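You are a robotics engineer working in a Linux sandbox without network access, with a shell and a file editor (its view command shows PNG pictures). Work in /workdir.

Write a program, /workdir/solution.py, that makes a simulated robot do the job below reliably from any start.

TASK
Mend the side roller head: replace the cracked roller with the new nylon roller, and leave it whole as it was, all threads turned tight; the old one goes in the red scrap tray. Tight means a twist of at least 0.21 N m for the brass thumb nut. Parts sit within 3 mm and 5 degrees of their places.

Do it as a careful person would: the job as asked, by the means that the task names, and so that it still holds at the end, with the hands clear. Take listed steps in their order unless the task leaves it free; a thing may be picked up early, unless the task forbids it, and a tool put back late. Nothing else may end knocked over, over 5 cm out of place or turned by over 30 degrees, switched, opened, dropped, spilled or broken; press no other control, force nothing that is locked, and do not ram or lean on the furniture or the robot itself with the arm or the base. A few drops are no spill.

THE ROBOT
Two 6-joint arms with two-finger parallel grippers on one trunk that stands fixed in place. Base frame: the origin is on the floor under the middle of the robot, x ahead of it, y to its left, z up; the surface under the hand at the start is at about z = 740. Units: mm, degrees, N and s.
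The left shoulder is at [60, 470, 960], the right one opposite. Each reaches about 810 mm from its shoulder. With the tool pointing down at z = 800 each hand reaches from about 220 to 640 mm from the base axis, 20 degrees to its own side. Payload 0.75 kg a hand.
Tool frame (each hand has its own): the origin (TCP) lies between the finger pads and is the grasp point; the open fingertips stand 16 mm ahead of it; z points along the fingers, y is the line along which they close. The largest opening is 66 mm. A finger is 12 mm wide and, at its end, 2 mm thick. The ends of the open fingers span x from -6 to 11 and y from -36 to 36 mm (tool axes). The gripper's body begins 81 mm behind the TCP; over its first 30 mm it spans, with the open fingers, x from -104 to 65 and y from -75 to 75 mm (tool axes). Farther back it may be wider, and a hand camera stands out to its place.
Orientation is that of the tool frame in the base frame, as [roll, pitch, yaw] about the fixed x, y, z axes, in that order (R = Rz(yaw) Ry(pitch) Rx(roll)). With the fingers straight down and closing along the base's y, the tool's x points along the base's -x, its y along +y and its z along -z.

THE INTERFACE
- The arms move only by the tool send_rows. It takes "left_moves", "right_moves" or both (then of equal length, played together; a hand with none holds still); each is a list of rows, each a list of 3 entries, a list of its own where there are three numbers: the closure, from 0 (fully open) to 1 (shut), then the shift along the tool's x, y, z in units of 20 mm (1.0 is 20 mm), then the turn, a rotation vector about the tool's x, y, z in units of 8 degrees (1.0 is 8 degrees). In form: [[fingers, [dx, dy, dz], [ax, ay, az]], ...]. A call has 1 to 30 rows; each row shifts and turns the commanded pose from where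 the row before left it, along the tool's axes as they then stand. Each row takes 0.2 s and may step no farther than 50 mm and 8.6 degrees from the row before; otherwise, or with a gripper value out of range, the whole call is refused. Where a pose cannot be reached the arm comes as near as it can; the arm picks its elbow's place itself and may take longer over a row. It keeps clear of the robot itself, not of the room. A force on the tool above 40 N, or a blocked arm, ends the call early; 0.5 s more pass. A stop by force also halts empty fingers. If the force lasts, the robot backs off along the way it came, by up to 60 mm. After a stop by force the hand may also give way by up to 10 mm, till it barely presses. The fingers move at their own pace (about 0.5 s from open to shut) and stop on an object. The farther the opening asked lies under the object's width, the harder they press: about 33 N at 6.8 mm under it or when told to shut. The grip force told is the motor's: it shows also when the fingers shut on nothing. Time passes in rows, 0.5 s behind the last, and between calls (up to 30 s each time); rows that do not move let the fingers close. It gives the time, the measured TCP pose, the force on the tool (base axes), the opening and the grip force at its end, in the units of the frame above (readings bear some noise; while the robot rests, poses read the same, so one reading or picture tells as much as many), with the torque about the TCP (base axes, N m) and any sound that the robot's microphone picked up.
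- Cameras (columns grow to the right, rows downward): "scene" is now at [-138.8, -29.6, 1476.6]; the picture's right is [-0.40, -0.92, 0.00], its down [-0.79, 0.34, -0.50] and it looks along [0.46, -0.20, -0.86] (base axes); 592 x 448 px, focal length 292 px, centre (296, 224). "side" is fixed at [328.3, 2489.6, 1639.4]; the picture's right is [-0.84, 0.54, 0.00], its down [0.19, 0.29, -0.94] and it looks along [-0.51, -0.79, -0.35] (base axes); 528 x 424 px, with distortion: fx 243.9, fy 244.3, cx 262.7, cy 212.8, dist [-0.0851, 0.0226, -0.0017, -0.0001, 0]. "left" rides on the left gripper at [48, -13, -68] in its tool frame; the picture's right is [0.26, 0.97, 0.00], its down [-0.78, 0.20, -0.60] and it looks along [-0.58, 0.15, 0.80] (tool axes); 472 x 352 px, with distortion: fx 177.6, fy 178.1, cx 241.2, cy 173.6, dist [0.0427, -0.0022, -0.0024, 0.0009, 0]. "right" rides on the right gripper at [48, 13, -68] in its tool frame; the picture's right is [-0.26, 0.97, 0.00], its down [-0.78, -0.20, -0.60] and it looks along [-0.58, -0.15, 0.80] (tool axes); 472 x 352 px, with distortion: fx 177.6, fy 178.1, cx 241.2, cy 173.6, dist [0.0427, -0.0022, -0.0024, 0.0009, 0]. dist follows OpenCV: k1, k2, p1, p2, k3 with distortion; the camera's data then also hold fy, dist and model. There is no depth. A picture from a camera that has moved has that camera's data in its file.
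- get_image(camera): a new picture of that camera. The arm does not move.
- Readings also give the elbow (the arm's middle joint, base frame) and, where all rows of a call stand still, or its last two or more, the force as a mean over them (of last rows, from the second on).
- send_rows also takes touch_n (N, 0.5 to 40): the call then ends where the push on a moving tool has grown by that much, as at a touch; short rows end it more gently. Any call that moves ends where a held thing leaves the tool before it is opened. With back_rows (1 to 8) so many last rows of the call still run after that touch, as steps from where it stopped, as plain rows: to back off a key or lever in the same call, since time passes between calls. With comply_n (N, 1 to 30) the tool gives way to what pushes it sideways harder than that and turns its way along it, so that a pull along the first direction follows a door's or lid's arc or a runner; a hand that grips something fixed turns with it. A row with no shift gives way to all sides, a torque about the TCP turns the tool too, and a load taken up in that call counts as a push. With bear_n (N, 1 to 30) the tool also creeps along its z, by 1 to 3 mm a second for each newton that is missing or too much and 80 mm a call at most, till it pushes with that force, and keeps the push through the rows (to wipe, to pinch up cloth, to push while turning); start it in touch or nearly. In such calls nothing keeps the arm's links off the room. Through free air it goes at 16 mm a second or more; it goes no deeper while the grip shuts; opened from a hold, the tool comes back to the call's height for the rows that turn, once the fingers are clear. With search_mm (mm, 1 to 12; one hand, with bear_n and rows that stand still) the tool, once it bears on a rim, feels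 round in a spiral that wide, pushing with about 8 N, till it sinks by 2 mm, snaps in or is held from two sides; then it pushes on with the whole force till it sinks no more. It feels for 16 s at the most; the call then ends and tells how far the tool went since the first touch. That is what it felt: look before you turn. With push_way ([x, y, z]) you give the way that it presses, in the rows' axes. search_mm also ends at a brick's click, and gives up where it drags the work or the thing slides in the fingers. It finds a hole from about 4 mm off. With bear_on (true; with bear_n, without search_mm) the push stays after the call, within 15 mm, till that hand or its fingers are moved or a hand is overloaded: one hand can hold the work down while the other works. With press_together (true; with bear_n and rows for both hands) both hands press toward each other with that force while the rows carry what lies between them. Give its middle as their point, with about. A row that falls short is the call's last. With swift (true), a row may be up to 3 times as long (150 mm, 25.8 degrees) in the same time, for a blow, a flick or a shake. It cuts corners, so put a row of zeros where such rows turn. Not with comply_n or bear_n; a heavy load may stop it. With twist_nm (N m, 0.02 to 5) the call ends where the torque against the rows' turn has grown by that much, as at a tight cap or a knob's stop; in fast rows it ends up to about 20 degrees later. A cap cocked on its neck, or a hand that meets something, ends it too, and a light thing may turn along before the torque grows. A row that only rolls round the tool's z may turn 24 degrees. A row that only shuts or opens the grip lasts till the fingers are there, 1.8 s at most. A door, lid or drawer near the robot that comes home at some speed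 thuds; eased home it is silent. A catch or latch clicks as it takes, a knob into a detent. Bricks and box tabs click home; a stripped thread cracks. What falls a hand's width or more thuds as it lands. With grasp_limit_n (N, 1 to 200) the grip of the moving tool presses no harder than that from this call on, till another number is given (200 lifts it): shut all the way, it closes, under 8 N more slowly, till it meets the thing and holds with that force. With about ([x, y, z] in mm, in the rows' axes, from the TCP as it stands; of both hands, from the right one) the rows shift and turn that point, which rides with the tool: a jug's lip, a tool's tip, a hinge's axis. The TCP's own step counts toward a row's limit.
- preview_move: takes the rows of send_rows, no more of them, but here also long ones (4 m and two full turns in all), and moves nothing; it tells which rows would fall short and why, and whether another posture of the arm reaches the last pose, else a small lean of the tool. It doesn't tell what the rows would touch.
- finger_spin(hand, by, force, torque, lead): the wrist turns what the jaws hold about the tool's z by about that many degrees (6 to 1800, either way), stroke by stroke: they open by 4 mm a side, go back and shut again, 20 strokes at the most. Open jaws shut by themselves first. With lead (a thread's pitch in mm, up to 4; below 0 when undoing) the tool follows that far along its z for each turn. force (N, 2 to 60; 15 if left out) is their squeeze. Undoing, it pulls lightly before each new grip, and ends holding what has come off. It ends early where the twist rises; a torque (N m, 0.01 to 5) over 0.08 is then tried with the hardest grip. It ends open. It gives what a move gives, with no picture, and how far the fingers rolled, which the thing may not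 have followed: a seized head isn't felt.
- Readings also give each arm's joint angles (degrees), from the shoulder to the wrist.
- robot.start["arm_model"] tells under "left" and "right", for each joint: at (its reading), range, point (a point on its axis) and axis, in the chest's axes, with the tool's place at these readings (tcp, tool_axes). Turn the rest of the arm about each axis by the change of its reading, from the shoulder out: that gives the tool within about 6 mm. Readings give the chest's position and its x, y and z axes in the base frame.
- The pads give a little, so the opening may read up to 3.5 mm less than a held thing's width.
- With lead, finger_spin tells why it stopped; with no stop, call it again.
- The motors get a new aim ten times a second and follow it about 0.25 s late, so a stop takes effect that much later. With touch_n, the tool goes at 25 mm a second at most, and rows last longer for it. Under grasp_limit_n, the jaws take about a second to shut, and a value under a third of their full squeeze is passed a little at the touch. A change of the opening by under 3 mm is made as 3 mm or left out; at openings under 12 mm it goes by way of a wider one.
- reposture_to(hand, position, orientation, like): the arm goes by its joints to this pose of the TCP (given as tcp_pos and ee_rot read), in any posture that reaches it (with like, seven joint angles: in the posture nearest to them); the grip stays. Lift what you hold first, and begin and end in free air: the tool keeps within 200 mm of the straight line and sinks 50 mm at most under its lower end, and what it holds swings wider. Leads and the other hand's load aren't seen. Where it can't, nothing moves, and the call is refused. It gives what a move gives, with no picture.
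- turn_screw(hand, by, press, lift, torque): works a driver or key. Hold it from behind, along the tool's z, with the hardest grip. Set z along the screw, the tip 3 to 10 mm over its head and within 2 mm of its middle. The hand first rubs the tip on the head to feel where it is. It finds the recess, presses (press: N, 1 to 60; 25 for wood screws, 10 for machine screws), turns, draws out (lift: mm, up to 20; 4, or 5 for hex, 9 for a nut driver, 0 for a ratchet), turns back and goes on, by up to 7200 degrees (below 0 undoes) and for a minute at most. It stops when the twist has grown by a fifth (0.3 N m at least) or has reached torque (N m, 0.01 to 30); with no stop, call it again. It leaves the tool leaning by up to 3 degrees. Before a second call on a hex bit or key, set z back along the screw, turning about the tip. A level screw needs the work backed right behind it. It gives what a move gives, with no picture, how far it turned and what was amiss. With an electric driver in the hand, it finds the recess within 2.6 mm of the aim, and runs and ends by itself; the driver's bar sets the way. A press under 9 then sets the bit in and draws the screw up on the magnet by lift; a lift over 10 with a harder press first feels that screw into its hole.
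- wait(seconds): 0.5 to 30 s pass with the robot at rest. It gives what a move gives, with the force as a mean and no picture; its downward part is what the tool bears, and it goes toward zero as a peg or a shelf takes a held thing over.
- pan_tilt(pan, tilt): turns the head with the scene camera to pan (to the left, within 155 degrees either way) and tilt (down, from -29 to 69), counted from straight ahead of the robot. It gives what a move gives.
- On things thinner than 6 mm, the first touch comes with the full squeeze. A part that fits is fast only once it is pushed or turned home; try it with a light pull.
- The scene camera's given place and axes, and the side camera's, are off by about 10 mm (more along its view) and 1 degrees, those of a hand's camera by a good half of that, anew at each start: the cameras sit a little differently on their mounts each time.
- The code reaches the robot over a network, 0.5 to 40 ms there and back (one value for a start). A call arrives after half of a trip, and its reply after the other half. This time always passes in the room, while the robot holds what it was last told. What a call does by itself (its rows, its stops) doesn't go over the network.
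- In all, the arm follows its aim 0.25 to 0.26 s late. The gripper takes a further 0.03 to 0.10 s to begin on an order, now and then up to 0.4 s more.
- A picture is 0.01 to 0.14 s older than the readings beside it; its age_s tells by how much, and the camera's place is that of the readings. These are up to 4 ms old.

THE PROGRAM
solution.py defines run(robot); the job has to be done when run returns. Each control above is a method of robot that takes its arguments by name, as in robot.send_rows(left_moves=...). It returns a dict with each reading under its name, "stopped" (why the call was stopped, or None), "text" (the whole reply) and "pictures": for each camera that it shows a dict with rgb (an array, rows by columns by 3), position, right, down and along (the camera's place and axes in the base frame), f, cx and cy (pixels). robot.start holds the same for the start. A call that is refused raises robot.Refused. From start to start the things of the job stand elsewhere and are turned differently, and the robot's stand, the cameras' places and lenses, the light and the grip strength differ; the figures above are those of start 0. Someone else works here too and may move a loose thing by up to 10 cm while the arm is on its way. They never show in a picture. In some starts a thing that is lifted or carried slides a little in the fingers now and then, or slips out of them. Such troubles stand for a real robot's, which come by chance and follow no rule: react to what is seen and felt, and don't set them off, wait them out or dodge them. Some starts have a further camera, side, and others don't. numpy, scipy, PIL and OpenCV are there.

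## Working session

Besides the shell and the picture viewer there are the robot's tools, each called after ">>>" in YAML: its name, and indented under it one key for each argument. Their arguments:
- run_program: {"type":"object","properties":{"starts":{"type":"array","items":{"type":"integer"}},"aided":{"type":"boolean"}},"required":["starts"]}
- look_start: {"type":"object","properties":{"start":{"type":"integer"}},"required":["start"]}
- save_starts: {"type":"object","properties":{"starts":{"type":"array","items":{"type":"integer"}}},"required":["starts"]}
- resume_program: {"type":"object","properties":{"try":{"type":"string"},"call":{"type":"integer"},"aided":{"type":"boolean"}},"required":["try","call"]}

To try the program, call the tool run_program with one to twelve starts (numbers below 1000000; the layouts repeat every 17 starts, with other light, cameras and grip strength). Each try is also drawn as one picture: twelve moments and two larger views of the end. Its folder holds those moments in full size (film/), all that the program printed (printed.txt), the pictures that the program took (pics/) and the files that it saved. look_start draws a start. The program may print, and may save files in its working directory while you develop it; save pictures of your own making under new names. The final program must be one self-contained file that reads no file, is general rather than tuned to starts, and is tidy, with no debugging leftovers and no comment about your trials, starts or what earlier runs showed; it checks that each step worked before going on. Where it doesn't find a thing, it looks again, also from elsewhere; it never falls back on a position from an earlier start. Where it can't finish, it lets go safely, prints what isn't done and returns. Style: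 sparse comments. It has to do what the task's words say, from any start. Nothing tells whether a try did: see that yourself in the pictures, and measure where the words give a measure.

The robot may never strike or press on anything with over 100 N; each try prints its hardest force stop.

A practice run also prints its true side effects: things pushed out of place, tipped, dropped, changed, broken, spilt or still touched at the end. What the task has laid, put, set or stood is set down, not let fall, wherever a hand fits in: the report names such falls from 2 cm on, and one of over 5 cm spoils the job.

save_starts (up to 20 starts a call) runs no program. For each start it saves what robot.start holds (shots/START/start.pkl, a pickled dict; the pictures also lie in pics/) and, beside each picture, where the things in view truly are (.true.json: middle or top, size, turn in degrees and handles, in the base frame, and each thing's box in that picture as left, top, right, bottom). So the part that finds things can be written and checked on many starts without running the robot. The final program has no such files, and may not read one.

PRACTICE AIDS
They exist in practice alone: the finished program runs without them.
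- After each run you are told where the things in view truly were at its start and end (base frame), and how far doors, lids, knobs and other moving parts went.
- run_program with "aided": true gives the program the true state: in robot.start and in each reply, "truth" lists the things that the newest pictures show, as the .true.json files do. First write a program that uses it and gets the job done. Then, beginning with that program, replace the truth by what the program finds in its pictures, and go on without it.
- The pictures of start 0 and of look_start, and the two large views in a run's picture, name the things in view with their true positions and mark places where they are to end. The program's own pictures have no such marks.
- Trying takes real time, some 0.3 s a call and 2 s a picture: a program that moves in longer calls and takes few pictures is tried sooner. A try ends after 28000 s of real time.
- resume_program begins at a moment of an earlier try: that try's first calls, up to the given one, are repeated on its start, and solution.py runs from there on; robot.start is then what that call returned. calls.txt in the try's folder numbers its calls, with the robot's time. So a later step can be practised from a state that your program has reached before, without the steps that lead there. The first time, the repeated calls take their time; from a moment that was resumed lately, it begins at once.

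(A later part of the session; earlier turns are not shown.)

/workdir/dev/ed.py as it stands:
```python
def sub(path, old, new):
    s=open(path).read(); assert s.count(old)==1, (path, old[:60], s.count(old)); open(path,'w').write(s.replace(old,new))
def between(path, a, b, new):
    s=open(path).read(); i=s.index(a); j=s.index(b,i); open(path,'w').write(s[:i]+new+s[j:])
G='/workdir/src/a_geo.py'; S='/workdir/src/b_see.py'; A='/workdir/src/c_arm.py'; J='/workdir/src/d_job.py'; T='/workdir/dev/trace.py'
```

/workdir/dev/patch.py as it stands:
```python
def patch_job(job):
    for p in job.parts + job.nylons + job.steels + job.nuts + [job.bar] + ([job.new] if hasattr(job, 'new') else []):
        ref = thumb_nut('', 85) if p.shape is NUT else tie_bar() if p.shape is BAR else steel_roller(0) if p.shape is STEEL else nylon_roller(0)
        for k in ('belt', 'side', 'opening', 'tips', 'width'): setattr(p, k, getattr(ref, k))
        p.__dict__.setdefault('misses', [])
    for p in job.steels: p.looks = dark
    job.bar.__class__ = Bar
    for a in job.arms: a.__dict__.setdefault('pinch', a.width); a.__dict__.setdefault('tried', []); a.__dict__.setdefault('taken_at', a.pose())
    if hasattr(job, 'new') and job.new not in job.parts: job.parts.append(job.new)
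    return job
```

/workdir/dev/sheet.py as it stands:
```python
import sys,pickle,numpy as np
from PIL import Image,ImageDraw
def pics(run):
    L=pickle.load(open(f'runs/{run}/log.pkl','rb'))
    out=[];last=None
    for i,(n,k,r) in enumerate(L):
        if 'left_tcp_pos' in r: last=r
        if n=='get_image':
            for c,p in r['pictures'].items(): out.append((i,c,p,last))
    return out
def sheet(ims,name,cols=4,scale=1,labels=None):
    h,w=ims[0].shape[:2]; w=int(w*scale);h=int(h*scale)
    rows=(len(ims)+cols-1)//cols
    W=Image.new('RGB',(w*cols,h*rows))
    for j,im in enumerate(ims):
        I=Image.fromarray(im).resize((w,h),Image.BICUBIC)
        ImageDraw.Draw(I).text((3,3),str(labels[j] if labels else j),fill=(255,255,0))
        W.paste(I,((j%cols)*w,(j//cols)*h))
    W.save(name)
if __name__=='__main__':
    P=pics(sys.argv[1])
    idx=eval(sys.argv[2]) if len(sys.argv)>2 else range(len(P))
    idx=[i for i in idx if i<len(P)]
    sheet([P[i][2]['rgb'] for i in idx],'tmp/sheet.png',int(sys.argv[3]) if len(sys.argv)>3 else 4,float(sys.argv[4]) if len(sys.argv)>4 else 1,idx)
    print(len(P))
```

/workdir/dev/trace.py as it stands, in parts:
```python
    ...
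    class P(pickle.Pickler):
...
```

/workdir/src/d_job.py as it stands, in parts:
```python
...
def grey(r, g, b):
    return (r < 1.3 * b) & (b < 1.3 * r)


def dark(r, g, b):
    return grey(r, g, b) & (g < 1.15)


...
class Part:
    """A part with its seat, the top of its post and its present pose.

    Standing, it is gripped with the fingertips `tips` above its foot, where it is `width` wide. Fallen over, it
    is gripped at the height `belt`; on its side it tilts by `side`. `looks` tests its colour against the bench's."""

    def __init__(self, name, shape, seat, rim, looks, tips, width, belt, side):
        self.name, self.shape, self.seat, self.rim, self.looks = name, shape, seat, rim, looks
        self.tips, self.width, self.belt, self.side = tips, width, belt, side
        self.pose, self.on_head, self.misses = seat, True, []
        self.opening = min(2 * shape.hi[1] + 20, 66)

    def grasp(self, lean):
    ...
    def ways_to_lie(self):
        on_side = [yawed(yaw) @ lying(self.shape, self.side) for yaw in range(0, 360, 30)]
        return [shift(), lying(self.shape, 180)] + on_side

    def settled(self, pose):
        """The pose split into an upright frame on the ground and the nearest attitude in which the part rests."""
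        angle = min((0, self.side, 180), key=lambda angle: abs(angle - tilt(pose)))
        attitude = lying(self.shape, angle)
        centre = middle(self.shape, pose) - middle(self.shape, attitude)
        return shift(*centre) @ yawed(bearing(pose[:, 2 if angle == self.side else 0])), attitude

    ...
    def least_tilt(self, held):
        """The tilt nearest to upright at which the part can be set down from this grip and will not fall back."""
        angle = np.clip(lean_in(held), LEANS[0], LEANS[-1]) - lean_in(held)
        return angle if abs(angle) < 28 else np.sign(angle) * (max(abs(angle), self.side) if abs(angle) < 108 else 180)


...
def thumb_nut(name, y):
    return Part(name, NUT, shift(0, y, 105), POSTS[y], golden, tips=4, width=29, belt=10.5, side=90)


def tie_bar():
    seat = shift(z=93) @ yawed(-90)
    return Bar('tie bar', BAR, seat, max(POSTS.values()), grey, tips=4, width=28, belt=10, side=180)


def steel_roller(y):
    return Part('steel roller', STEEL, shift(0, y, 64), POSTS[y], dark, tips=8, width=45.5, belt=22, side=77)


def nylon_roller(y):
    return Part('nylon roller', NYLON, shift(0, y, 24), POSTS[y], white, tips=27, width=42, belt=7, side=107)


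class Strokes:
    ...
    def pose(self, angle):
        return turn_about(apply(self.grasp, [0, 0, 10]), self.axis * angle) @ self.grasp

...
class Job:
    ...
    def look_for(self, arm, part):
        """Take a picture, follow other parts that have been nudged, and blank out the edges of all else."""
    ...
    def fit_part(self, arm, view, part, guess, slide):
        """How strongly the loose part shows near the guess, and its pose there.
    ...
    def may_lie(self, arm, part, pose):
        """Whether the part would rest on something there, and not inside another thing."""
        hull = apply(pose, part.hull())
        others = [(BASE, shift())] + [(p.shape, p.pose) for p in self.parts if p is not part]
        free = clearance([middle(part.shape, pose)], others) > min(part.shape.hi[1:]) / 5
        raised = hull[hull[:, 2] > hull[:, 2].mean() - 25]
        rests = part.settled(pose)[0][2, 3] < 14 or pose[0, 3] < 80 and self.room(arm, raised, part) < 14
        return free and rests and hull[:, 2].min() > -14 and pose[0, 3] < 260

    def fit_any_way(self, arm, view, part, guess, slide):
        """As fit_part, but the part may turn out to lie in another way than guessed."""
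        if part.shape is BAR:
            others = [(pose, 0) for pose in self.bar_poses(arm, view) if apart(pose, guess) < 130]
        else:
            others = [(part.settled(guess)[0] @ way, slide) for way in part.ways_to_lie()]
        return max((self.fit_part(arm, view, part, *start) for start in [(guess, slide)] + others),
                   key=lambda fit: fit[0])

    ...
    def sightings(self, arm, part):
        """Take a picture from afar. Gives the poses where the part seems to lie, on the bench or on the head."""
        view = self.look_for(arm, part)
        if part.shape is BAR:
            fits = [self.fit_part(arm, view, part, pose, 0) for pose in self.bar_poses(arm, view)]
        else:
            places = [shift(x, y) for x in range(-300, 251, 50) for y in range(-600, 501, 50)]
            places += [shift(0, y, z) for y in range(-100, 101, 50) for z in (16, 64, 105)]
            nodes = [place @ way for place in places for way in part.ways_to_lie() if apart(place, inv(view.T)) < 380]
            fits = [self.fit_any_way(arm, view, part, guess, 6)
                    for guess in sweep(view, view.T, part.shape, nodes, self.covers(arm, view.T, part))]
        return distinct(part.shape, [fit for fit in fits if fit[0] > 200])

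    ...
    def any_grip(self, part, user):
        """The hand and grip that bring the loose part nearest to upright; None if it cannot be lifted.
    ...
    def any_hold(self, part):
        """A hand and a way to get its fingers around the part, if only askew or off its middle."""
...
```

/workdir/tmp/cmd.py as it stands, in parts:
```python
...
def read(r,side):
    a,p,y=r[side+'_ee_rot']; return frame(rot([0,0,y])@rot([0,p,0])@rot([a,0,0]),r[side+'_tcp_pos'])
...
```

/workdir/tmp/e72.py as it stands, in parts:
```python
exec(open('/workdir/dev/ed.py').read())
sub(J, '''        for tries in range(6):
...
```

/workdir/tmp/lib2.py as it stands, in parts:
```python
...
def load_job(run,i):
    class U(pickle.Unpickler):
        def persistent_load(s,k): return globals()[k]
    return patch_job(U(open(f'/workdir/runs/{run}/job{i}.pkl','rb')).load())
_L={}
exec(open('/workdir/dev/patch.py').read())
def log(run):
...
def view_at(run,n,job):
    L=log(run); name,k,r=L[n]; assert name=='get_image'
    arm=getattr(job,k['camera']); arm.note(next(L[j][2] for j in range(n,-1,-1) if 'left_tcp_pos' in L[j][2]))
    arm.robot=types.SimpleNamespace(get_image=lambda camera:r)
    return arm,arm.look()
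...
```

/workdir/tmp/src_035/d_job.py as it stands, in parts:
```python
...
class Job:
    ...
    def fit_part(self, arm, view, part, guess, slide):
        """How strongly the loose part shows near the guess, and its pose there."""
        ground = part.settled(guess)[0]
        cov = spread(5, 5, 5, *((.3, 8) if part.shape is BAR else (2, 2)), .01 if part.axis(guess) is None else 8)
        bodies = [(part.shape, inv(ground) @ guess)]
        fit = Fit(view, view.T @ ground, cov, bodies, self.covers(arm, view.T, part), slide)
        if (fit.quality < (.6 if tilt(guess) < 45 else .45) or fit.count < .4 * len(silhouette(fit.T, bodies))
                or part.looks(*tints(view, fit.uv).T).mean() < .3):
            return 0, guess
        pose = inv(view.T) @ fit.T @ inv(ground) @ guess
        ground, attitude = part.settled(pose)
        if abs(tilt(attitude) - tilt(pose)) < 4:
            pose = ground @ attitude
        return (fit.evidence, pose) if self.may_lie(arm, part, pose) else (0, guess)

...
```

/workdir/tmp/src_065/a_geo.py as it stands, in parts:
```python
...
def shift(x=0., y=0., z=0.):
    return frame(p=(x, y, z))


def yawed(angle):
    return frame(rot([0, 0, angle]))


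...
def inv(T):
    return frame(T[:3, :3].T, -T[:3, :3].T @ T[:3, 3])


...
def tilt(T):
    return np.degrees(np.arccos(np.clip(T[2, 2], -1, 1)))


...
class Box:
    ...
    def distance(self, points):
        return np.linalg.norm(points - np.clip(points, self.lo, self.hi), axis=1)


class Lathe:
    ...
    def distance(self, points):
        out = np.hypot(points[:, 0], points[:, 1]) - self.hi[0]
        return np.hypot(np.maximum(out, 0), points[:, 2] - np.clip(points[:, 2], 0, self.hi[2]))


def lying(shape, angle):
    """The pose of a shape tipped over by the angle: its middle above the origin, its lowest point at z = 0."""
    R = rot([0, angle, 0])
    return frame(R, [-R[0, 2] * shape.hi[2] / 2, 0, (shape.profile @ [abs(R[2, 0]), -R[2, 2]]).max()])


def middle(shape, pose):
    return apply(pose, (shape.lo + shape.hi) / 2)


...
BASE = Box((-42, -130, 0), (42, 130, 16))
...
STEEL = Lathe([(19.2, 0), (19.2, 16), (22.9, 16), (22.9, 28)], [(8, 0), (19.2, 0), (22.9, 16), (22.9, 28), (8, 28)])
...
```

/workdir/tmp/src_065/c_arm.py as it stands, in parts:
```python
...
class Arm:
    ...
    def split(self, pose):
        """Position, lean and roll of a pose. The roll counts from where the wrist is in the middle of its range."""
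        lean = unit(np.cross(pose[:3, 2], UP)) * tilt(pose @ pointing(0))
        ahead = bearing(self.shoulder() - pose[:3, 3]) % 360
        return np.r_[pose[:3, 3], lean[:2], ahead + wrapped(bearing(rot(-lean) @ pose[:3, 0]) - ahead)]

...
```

```bash
cd /workdir && cat > tmp/e73.py <<'EOF'
exec(open('/workdir/dev/ed.py').read())
sub(J, "    return grey(r, g, b) & (g < 1.15)", "    return (r < 1.3 * b) & (b < 1.65 * r) & (g < 1.15)")
sub(J, "is gripped at the height `belt`; on its side it tilts by `side`. `looks` tests its colour against the bench's.",
       "is gripped at the height `belt` and tilts by one of `sides`. `looks` tests its colour against the bench's.")
sub(J, "tips, width, belt, side):", "tips, width, belt, sides):")
sub(J, "self.tips, self.width, self.belt, self.side = tips, width, belt, side", "self.tips, self.width, self.belt, self.sides = tips, width, belt, sides")
sub(J, "on_side = [yawed(yaw) @ lying(self.shape, self.side) for yaw in range(0, 360, 30)]", "on_side = [yawed(yaw) @ lying(self.shape, side) for side in self.sides for yaw in range(0, 360, 30)]")
sub(J, "min((0, self.side, 180), key", "min((0, *self.sides, 180), key")
sub(J, "pose[:, 2 if angle == self.side else 0]", "pose[:, 2 if angle in self.sides else 0]")
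sub(J, '''        return angle if abs(angle) < 28 else np.sign(angle) * (max(abs(angle), self.side) if abs(angle) < 108 else 180)
''', '''        if abs(angle) < 28:
            return angle
        return np.sign(angle) * (max(abs(angle), *self.sides) if abs(angle) < 108 else 180)
''')
sub(J, "belt=10.5, side=90)", "belt=10.5, sides=(35, 90))")
sub(J, "belt=10, side=180)", "belt=10, sides=(180,))")
sub(J, "belt=22, side=77)", "belt=22, sides=(77,))")
sub(J, "belt=7, side=107)", "belt=7, sides=(107,))")
sub(J, "hull[:, 2].min() > -14 and pose[0, 3] < 260", "hull[:, 2].min() > -14 and (pose[:2, 3] < (260, 460)).all()")
sub(J, "for y in range(-600, 501, 50)]", "for y in range(-600, 451, 50)]")
sub(J, '''        """Whether the part would rest on something there, and not inside another thing."""''', '''        """Whether the part would rest on something there, within the work area and not inside another thing."""''')
sub('/workdir/dev/patch.py', "'belt', 'side', 'opening'", "'belt', 'sides', 'opening'")
EOF
python tmp/e73.py; grep -n "\.side\b" src/d_job.py | grep -v "arm.side"; awk 'length>120' src/*.py | wc -l
cat > tmp/b8.py <<'EOF'
exec(open('/workdir/tmp/lib2.py').read())
import re,os
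from multiprocessing import Pool
def one(a):
    run,ck,n,name,pos,tl=a
    job=load_job(run,ck); part=next(p for p in job.nuts if p.name.startswith(name))
    for x in job.arms: x.load=None
    part.on_head=False
    arm,view=view_at(run,n,job); arm.look=lambda:view
    view=job.look_for(arm,part); ground=shift(*pos[:2])
    res={}
    for way in part.ways_to_lie():
        e,p=job.fit_part(arm,view,part,ground@way,18); k=round(tilt(way)); res[k]=max(res.get(k,0),round(e))
    _L.clear()
    return run,n,tl,res
tasks=[]
for d in sorted(glob.glob('/workdir/runs/058_*')+glob.glob('/workdir/runs/069_*')):
    ck=None
    for l in open(d+'/out.txt'):
        m=re.search(r'checkpoint (\S+) call',l)
        if m: ck=m[1]
        m=re.match(r'\[(\d+) .*spot . (left|right) thumb nut \[(.*?)\] fit_any_way -> (True|False) \[(.*?)\] tilt(\d+)',l)
        if m and (m[4]=='True' or '069_start81' in d and m[1]=='651'): tasks.append((os.path.basename(d),ck,int(m[1]),m[2],[float(x) for x in m[5].split()],int(m[6]) if m[4]=='True' else 35))
with Pool(6) as P: R=P.map(one,tasks,4)
ratio=[]
for run,n,tl,res in R:
    best=max(res,key=res.get); others=max(v for k,v in res.items() if k!=35)
    if best==35 or res[35]>.8*others: print(run,n,tl,res)
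    if others: ratio.append(res[35]/others)
print(len(R),np.percentile(ratio,[50,90,99]))
EOF
timeout 560 python tmp/b8.py
```

```text
0
069_start81 651 35 {0: 0, 180: 0, 35: 2063, 90: 662}
069_start81 657 90 {0: 0, 180: 0, 35: 2001, 90: 360}
069_start81 708 90 {0: 0, 180: 0, 35: 2286, 90: 334}
069_start81 747 90 {0: 0, 180: 0, 35: 2243, 90: 0}
069_start81 764 90 {0: 0, 180: 0, 35: 2376, 90: 975}
069_start81 807 90 {0: 0, 180: 0, 35: 2416, 90: 925}
069_start81 816 90 {0: 0, 180: 0, 35: 2308, 90: 0}
069_start81 821 90 {0: 0, 180: 0, 35: 2248, 90: 379}
069_start81 854 90 {0: 0, 180: 0, 35: 2063, 90: 219}
069_start81 859 90 {0: 0, 180: 0, 35: 2305, 90: 0}
069_start81 868 90 {0: 0, 180: 0, 35: 2215, 90: 0}
069_start81 877 90 {0: 0, 180: 0, 35: 2293, 90: 0}
192 [0.36 0.63 6.19]
```

```bash
cd /workdir && cat > tmp/e74.py <<'EOF'
exec(open('/workdir/dev/ed.py').read())
sub(J, '''            others = [(part.settled(guess)[0] @ way, slide) for way in part.ways_to_lie()]
''', '''            ground, ways = part.settled(guess)[0], part.ways_to_lie()
            if BASE.distance(ground[None, :3, 3])[0] < part.shape.hi[0]:
                ways += [inv(ground) @ shift(*ground[:3, 3]) @ way for way in part.ways_to_lean()]
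            others = [(ground @ way, slide) for way in ways]
''')
sub(J, '''            ground, ways = part.settled(guess)[0], part.ways_to_lie()
            if BASE.distance(ground[None, :3, 3])[0] < part.shape.hi[0]:
                ways += [inv(ground) @ shift(*ground[:3, 3]) @ way for way in part.ways_to_lean()]
            others = [(ground @ way, slide) for way in ways]
''', '''            ground = part.settled(guess)[0]
            others = [(ground @ way, slide) for way in part.ways_to_lie()]
            if BASE.distance(ground[None, :3, 3])[0] < part.shape.hi[0]:
                others += [(shift(*ground[:3, 3]) @ way, slide) for way in part.ways_to_lean()]
''')
sub(J, '''    def settled(self, pose):
        """The pose split''', '''    def ways_to_lean(self):
        """Attitudes against an edge of the head's base."""
        return [yawed(yaw) @ lying(self.shape, angle) for angle in (26, 154) for yaw in range(0, 360, 90)]

    def settled(self, pose):
        """The pose split''')
EOF
python tmp/e74.py; cat > tmp/b9.py <<'EOF'
exec(open('/workdir/tmp/lib2.py').read())
run='069_start84'; ck=[f for f in glob.glob(f'/workdir/runs/{run}/job2*_346.pkl')][0].split('job')[-1][:-4]
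for n in (354,358,360,362):
    job=load_job(run,ck); part=job.steel; job.right.load=None
    arm,view=view_at(run,n,job); arm.look=lambda:view
    view=job.look_for(arm,part)
    e,p=job.fit_any_way(arm,view,part,shift(-59.5,-16,-1.9),18); print(n,round(e),middle(STEEL,p).round(),round(tilt(p)))
part.pose=p; print(job.any_grip(part,arm)); print(job.any_hold(part)[1])
EOF
python tmp/b9.py; grep -E "DROPPED" runs/069_start84/out.txt | head -7 | cut -c1-80; grep -E "DROPPED" runs/069_start8[12]/out.txt | sed -n '10p;13p' | cut -c1-110
```

```text
354 1880 [-61. -16.  21.] 154
358 690 [-61. -16.  22.] 154
360 1502 [-58. -16.   9.] 0
362 731 [-61. -16.  21.] 154
(<__main__.Arm object at 0x7fed6bfb76f0>, (-50, 15, 0))
(0, 180, 21)
[242 t=523 r=419] DROPPED left thumb nut from [-110.8  202.4   39.4] tilt [ 3. -
[296 t=622 r=503] DROPPED right thumb nut from [-111.2 -116.5   50.3] tilt [  1.
[346 t=707 r=573] DROPPED steel roller from [-121.   -34.5   65.5] tilt [ 8. -7.
[810 t=2704 r=3471] DROPPED new nylon roller from [-145.5  102.5   50.1] tilt [-
[844 t=2779 r=3528] DROPPED tie bar from [-89.6 -16.4 105.5] tilt [31. -0.  0.]
[862 t=2807 r=3545] DROPPED left thumb nut from [-99.  193.4  50.3] tilt [-13.  
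[916 t=2911 r=3624] DROPPED right thumb nut from [-138.5  -96.6   72.4] tilt [ -
runs/069_start81/out.txt:[588 t=1089 r=1009] DROPPED left thumb nut from [-98.9 190.5  50.4] tilt [-2. 26.  0.
runs/069_start82/out.txt:[300 t=560 r=481] DROPPED steel roller from [-17.9  -0.7 134.1] tilt [ 8. -2.  0.]
```

```bash
cd /workdir && ls && cat mk.sh mks.sh && wc -l src/*.py && ls tmp | head -80 && diff -r tmp/src_065 src
```

```text
dev
mk.sh
mks.sh
pics
runs
shots
solution.py
src
start0
tmp
#!/bin/bash
# mk.sh "run prefixes to resume from" [until]
cd /workdir; cat src/*.py dev/harness.py dev/patch.py dev/trace.py > solution.py
echo "FROM,STEP,CALL0,UNTIL='$1',0,0,${2:-12}" >> solution.py
python -m pyflakes solution.py 2>/dev/null | head; python -c "import ast;ast.parse(open('solution.py').read())"
#!/bin/bash
# mks.sh "run prefixes to resume from" plan [0: stop after one]
cd /workdir; cat src/*.py dev/harness.py dev/patch.py dev/trace.py dev/stress.py > solution.py
echo "FROM,STEP,CALL0,UNTIL,PLAN='$1',0,0,${3:-12},'$2'" >> solution.py
python -c "import ast;ast.parse(open('solution.py').read())"
  227 src/a_geo.py
  263 src/b_see.py
  271 src/c_arm.py
  994 src/d_job.py
 1755 total
a.py
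after.py
all.py
att.py
b.py
b1.py
b2.py
b3.py
b4.py
b5.py
b6.py
b7.py
b8.py
b9.py
ba.py
both.py
cmd.py
cov.py
d1.py
d2.py
d3.py
e1.py
e2.py
e3.py
e36.py
e37.py
e38.py
e4.py
e40.py
e41.py
e5.py
e60.py
e61.py
e62.py
e63.py
e70.py
e71.py
e72.py
e73.py
e74.py
f.py
f0.pkl
f1.pkl
flatbars.py
g.py
h0.png
h1.png
h2.png
hole.py
j.py
j2.py
j3.py
k.py
k2.py
lib.py
lib2.py
moved.py
moves.py
nr.py
oldbars.py
ortho.py
plan.py
plat.py
plat2.py
plat3.py
poses.pkl
poses2.pkl
post.py
q.py
q16.py
r106.py
r111.py
raw.py
s1.png
s1.py
s2.py
s83.png
sc0.png
sc1.png
sc2.png
diff -r tmp/src_065/d_job.py src/d_job.py
41c41
<     return grey(r, g, b) & (g < 1.15)
---
>     return (r < 1.3 * b) & (b < 1.65 * r) & (g < 1.15)
62c62
<     is gripped at the height `belt`; on its side it tilts by `side`. `looks` tests its colour against the bench's."""
---
>     is gripped at the height `belt` and tilts by one of `sides`. `looks` tests its colour against the bench's."""
64c64
<     def __init__(self, name, shape, seat, rim, looks, tips, width, belt, side):
---
>     def __init__(self, name, shape, seat, rim, looks, tips, width, belt, sides):
66c66
<         self.tips, self.width, self.belt, self.side = tips, width, belt, side
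---
>         self.tips, self.width, self.belt, self.sides = tips, width, belt, sides
86c86
<         on_side = [yawed(yaw) @ lying(self.shape, self.side) for yaw in range(0, 360, 30)]
---
>         on_side = [yawed(yaw) @ lying(self.shape, side) for side in self.sides for yaw in range(0, 360, 30)]
88a89,92
>     def ways_to_lean(self):
>         """Attitudes against an edge of the head's base."""
>         return [yawed(yaw) @ lying(self.shape, angle) for angle in (26, 154) for yaw in range(0, 360, 90)]
> 
91c95
<         angle = min((0, self.side, 180), key=lambda angle: abs(angle - tilt(pose)))
---
>         angle = min((0, *self.sides, 180), key=lambda angle: abs(angle - tilt(pose)))
94c98
<         return shift(*centre) @ yawed(bearing(pose[:, 2 if angle == self.side else 0])), attitude
---
>         return shift(*centre) @ yawed(bearing(pose[:, 2 if angle in self.sides else 0])), attitude
106c110,112
<         return angle if abs(angle) < 28 else np.sign(angle) * (max(abs(angle), self.side) if abs(angle) < 108 else 180)
---
>         if abs(angle) < 28:
>             return angle
>         return np.sign(angle) * (max(abs(angle), *self.sides) if abs(angle) < 108 else 180)
127c133
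<     return Part(name, NUT, shift(0, y, 105), POSTS[y], golden, tips=4, width=29, belt=10.5, side=90)
---
>     return Part(name, NUT, shift(0, y, 105), POSTS[y], golden, tips=4, width=29, belt=10.5, sides=(35, 90))
132c138
<     return Bar('tie bar', BAR, seat, max(POSTS.values()), grey, tips=4, width=28, belt=10, side=180)
---
>     return Bar('tie bar', BAR, seat, max(POSTS.values()), grey, tips=4, width=28, belt=10, sides=(180,))
136c142
<     return Part('steel roller', STEEL, shift(0, y, 64), POSTS[y], dark, tips=8, width=45.5, belt=22, side=77)
---
>     return Part('steel roller', STEEL, shift(0, y, 64), POSTS[y], dark, tips=8, width=45.5, belt=22, sides=(77,))
140c146
<     return Part('nylon roller', NYLON, shift(0, y, 24), POSTS[y], white, tips=27, width=42, belt=7, side=107)
---
>     return Part('nylon roller', NYLON, shift(0, y, 24), POSTS[y], white, tips=27, width=42, belt=7, sides=(107,))
243a250,252
>     def loose_parts(self, arm, but=None):
>         return [p for p in self.parts if not p.on_head and p not in (but, arm.load)]
> 
245,246c254
<         parts = [(p.shape, p.pose) for p in self.parts if not p.on_head and p not in (but, arm.load)]
<         return parts + [self.platform(arm)]
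---
>         return [(p.shape, p.pose) for p in self.loose_parts(arm, but)] + [self.platform(arm)]
253a262,265
>     def share_hidden(self, arm, tool, part, pose):
>         T = inv(tool @ arm.mount)
>         return covered(apply(T @ pose, part.hull()), self.covers(arm, T, part)).mean()
> 
262c274
<             view.anchored = fit.quality > .6 and fit.count > (120 if slide else 60) and fit.surprise < 7
---
>             view.anchored = bool(fit.quality > .6 and fit.count > (120 if slide else 60) and fit.surprise < 7)
271c283
<         """Take a picture and blank out the edges that belong to the other things."""
---
>         """Take a picture, follow other parts that have been nudged, and blank out the edges of all else."""
272a285,288
>         for other in self.loose_parts(arm, part) * view.anchored:
>             evidence, pose = self.fit_part(arm, view, other, other.pose, 18)
>             if evidence > 200 and apart(pose, other.pose) > 5:
>                 other.pose = pose
382c398
<         """Whether the part would rest on something there, and not inside another thing."""
---
>         """Whether the part would rest on something there, within the work area and not inside another thing."""
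388c404
<         return free and rests and hull[:, 2].min() > -14 and pose[0, 3] < 260
---
>         return free and rests and hull[:, 2].min() > -14 and (pose[:2, 3] < (260, 460)).all()
395c411,414
<             others = [(part.settled(guess)[0] @ way, slide) for way in part.ways_to_lie()]
---
>             ground = part.settled(guess)[0]
>             others = [(ground @ way, slide) for way in part.ways_to_lie()]
>             if BASE.distance(ground[None, :3, 3])[0] < part.shape.hi[0]:
>                 others += [(shift(*ground[:3, 3]) @ way, slide) for way in part.ways_to_lean()]
428c447
<             places = [shift(x, y) for x in range(-300, 251, 50) for y in range(-600, 501, 50)]
---
>             places = [shift(x, y) for x in range(-300, 251, 50) for y in range(-600, 451, 50)]
442d460
<             T = inv(tool @ hand.mount)
444c462
<                     and covered(apply(T @ pose, part.hull()), self.covers(hand, T, part)).mean() < .3):
---
>                     and self.share_hidden(hand, tool, part, pose) < .3):
565a584,590
>     def crowding(self, arm, part):
>         """Another loose part that stands close by this one and is easy to take away; else None."""
>         hull = apply(part.pose, part.hull())
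>         return next((other for other in self.loose_parts(arm, part)
>                      if clearance(hull, [(other.shape, other.pose)]) < 15 and not self.in_tray(other)
>                      and self.plain_grip(self.nearer(other, other.seat), other, other.pose)), None)
> 
683c708,710
<         if not self.spot(arm, part, before, self.fit_part) or apart(before, part.pose) > 12:
---
>         if self.share_hidden(arm, arm.pose(), part, before) > .6:
>             self.observe(arm)
>         elif not self.spot(arm, part, before, self.fit_part) or apart(before, part.pose) > 12:
819a847
>             neighbour = self.crowding(arm, part)
821c849,851
<             if helper is None:
---
>             if neighbour:
>                 self.lay_ready(neighbour)
>             elif helper is None:
928c958,959
<         for tries in range(6):
---
>         trouble = None
>         for _ in range(6):
930c961,962
<                 if tries:
---
>                 if trouble:
>                     print(f'Trying again because {trouble}.')
```

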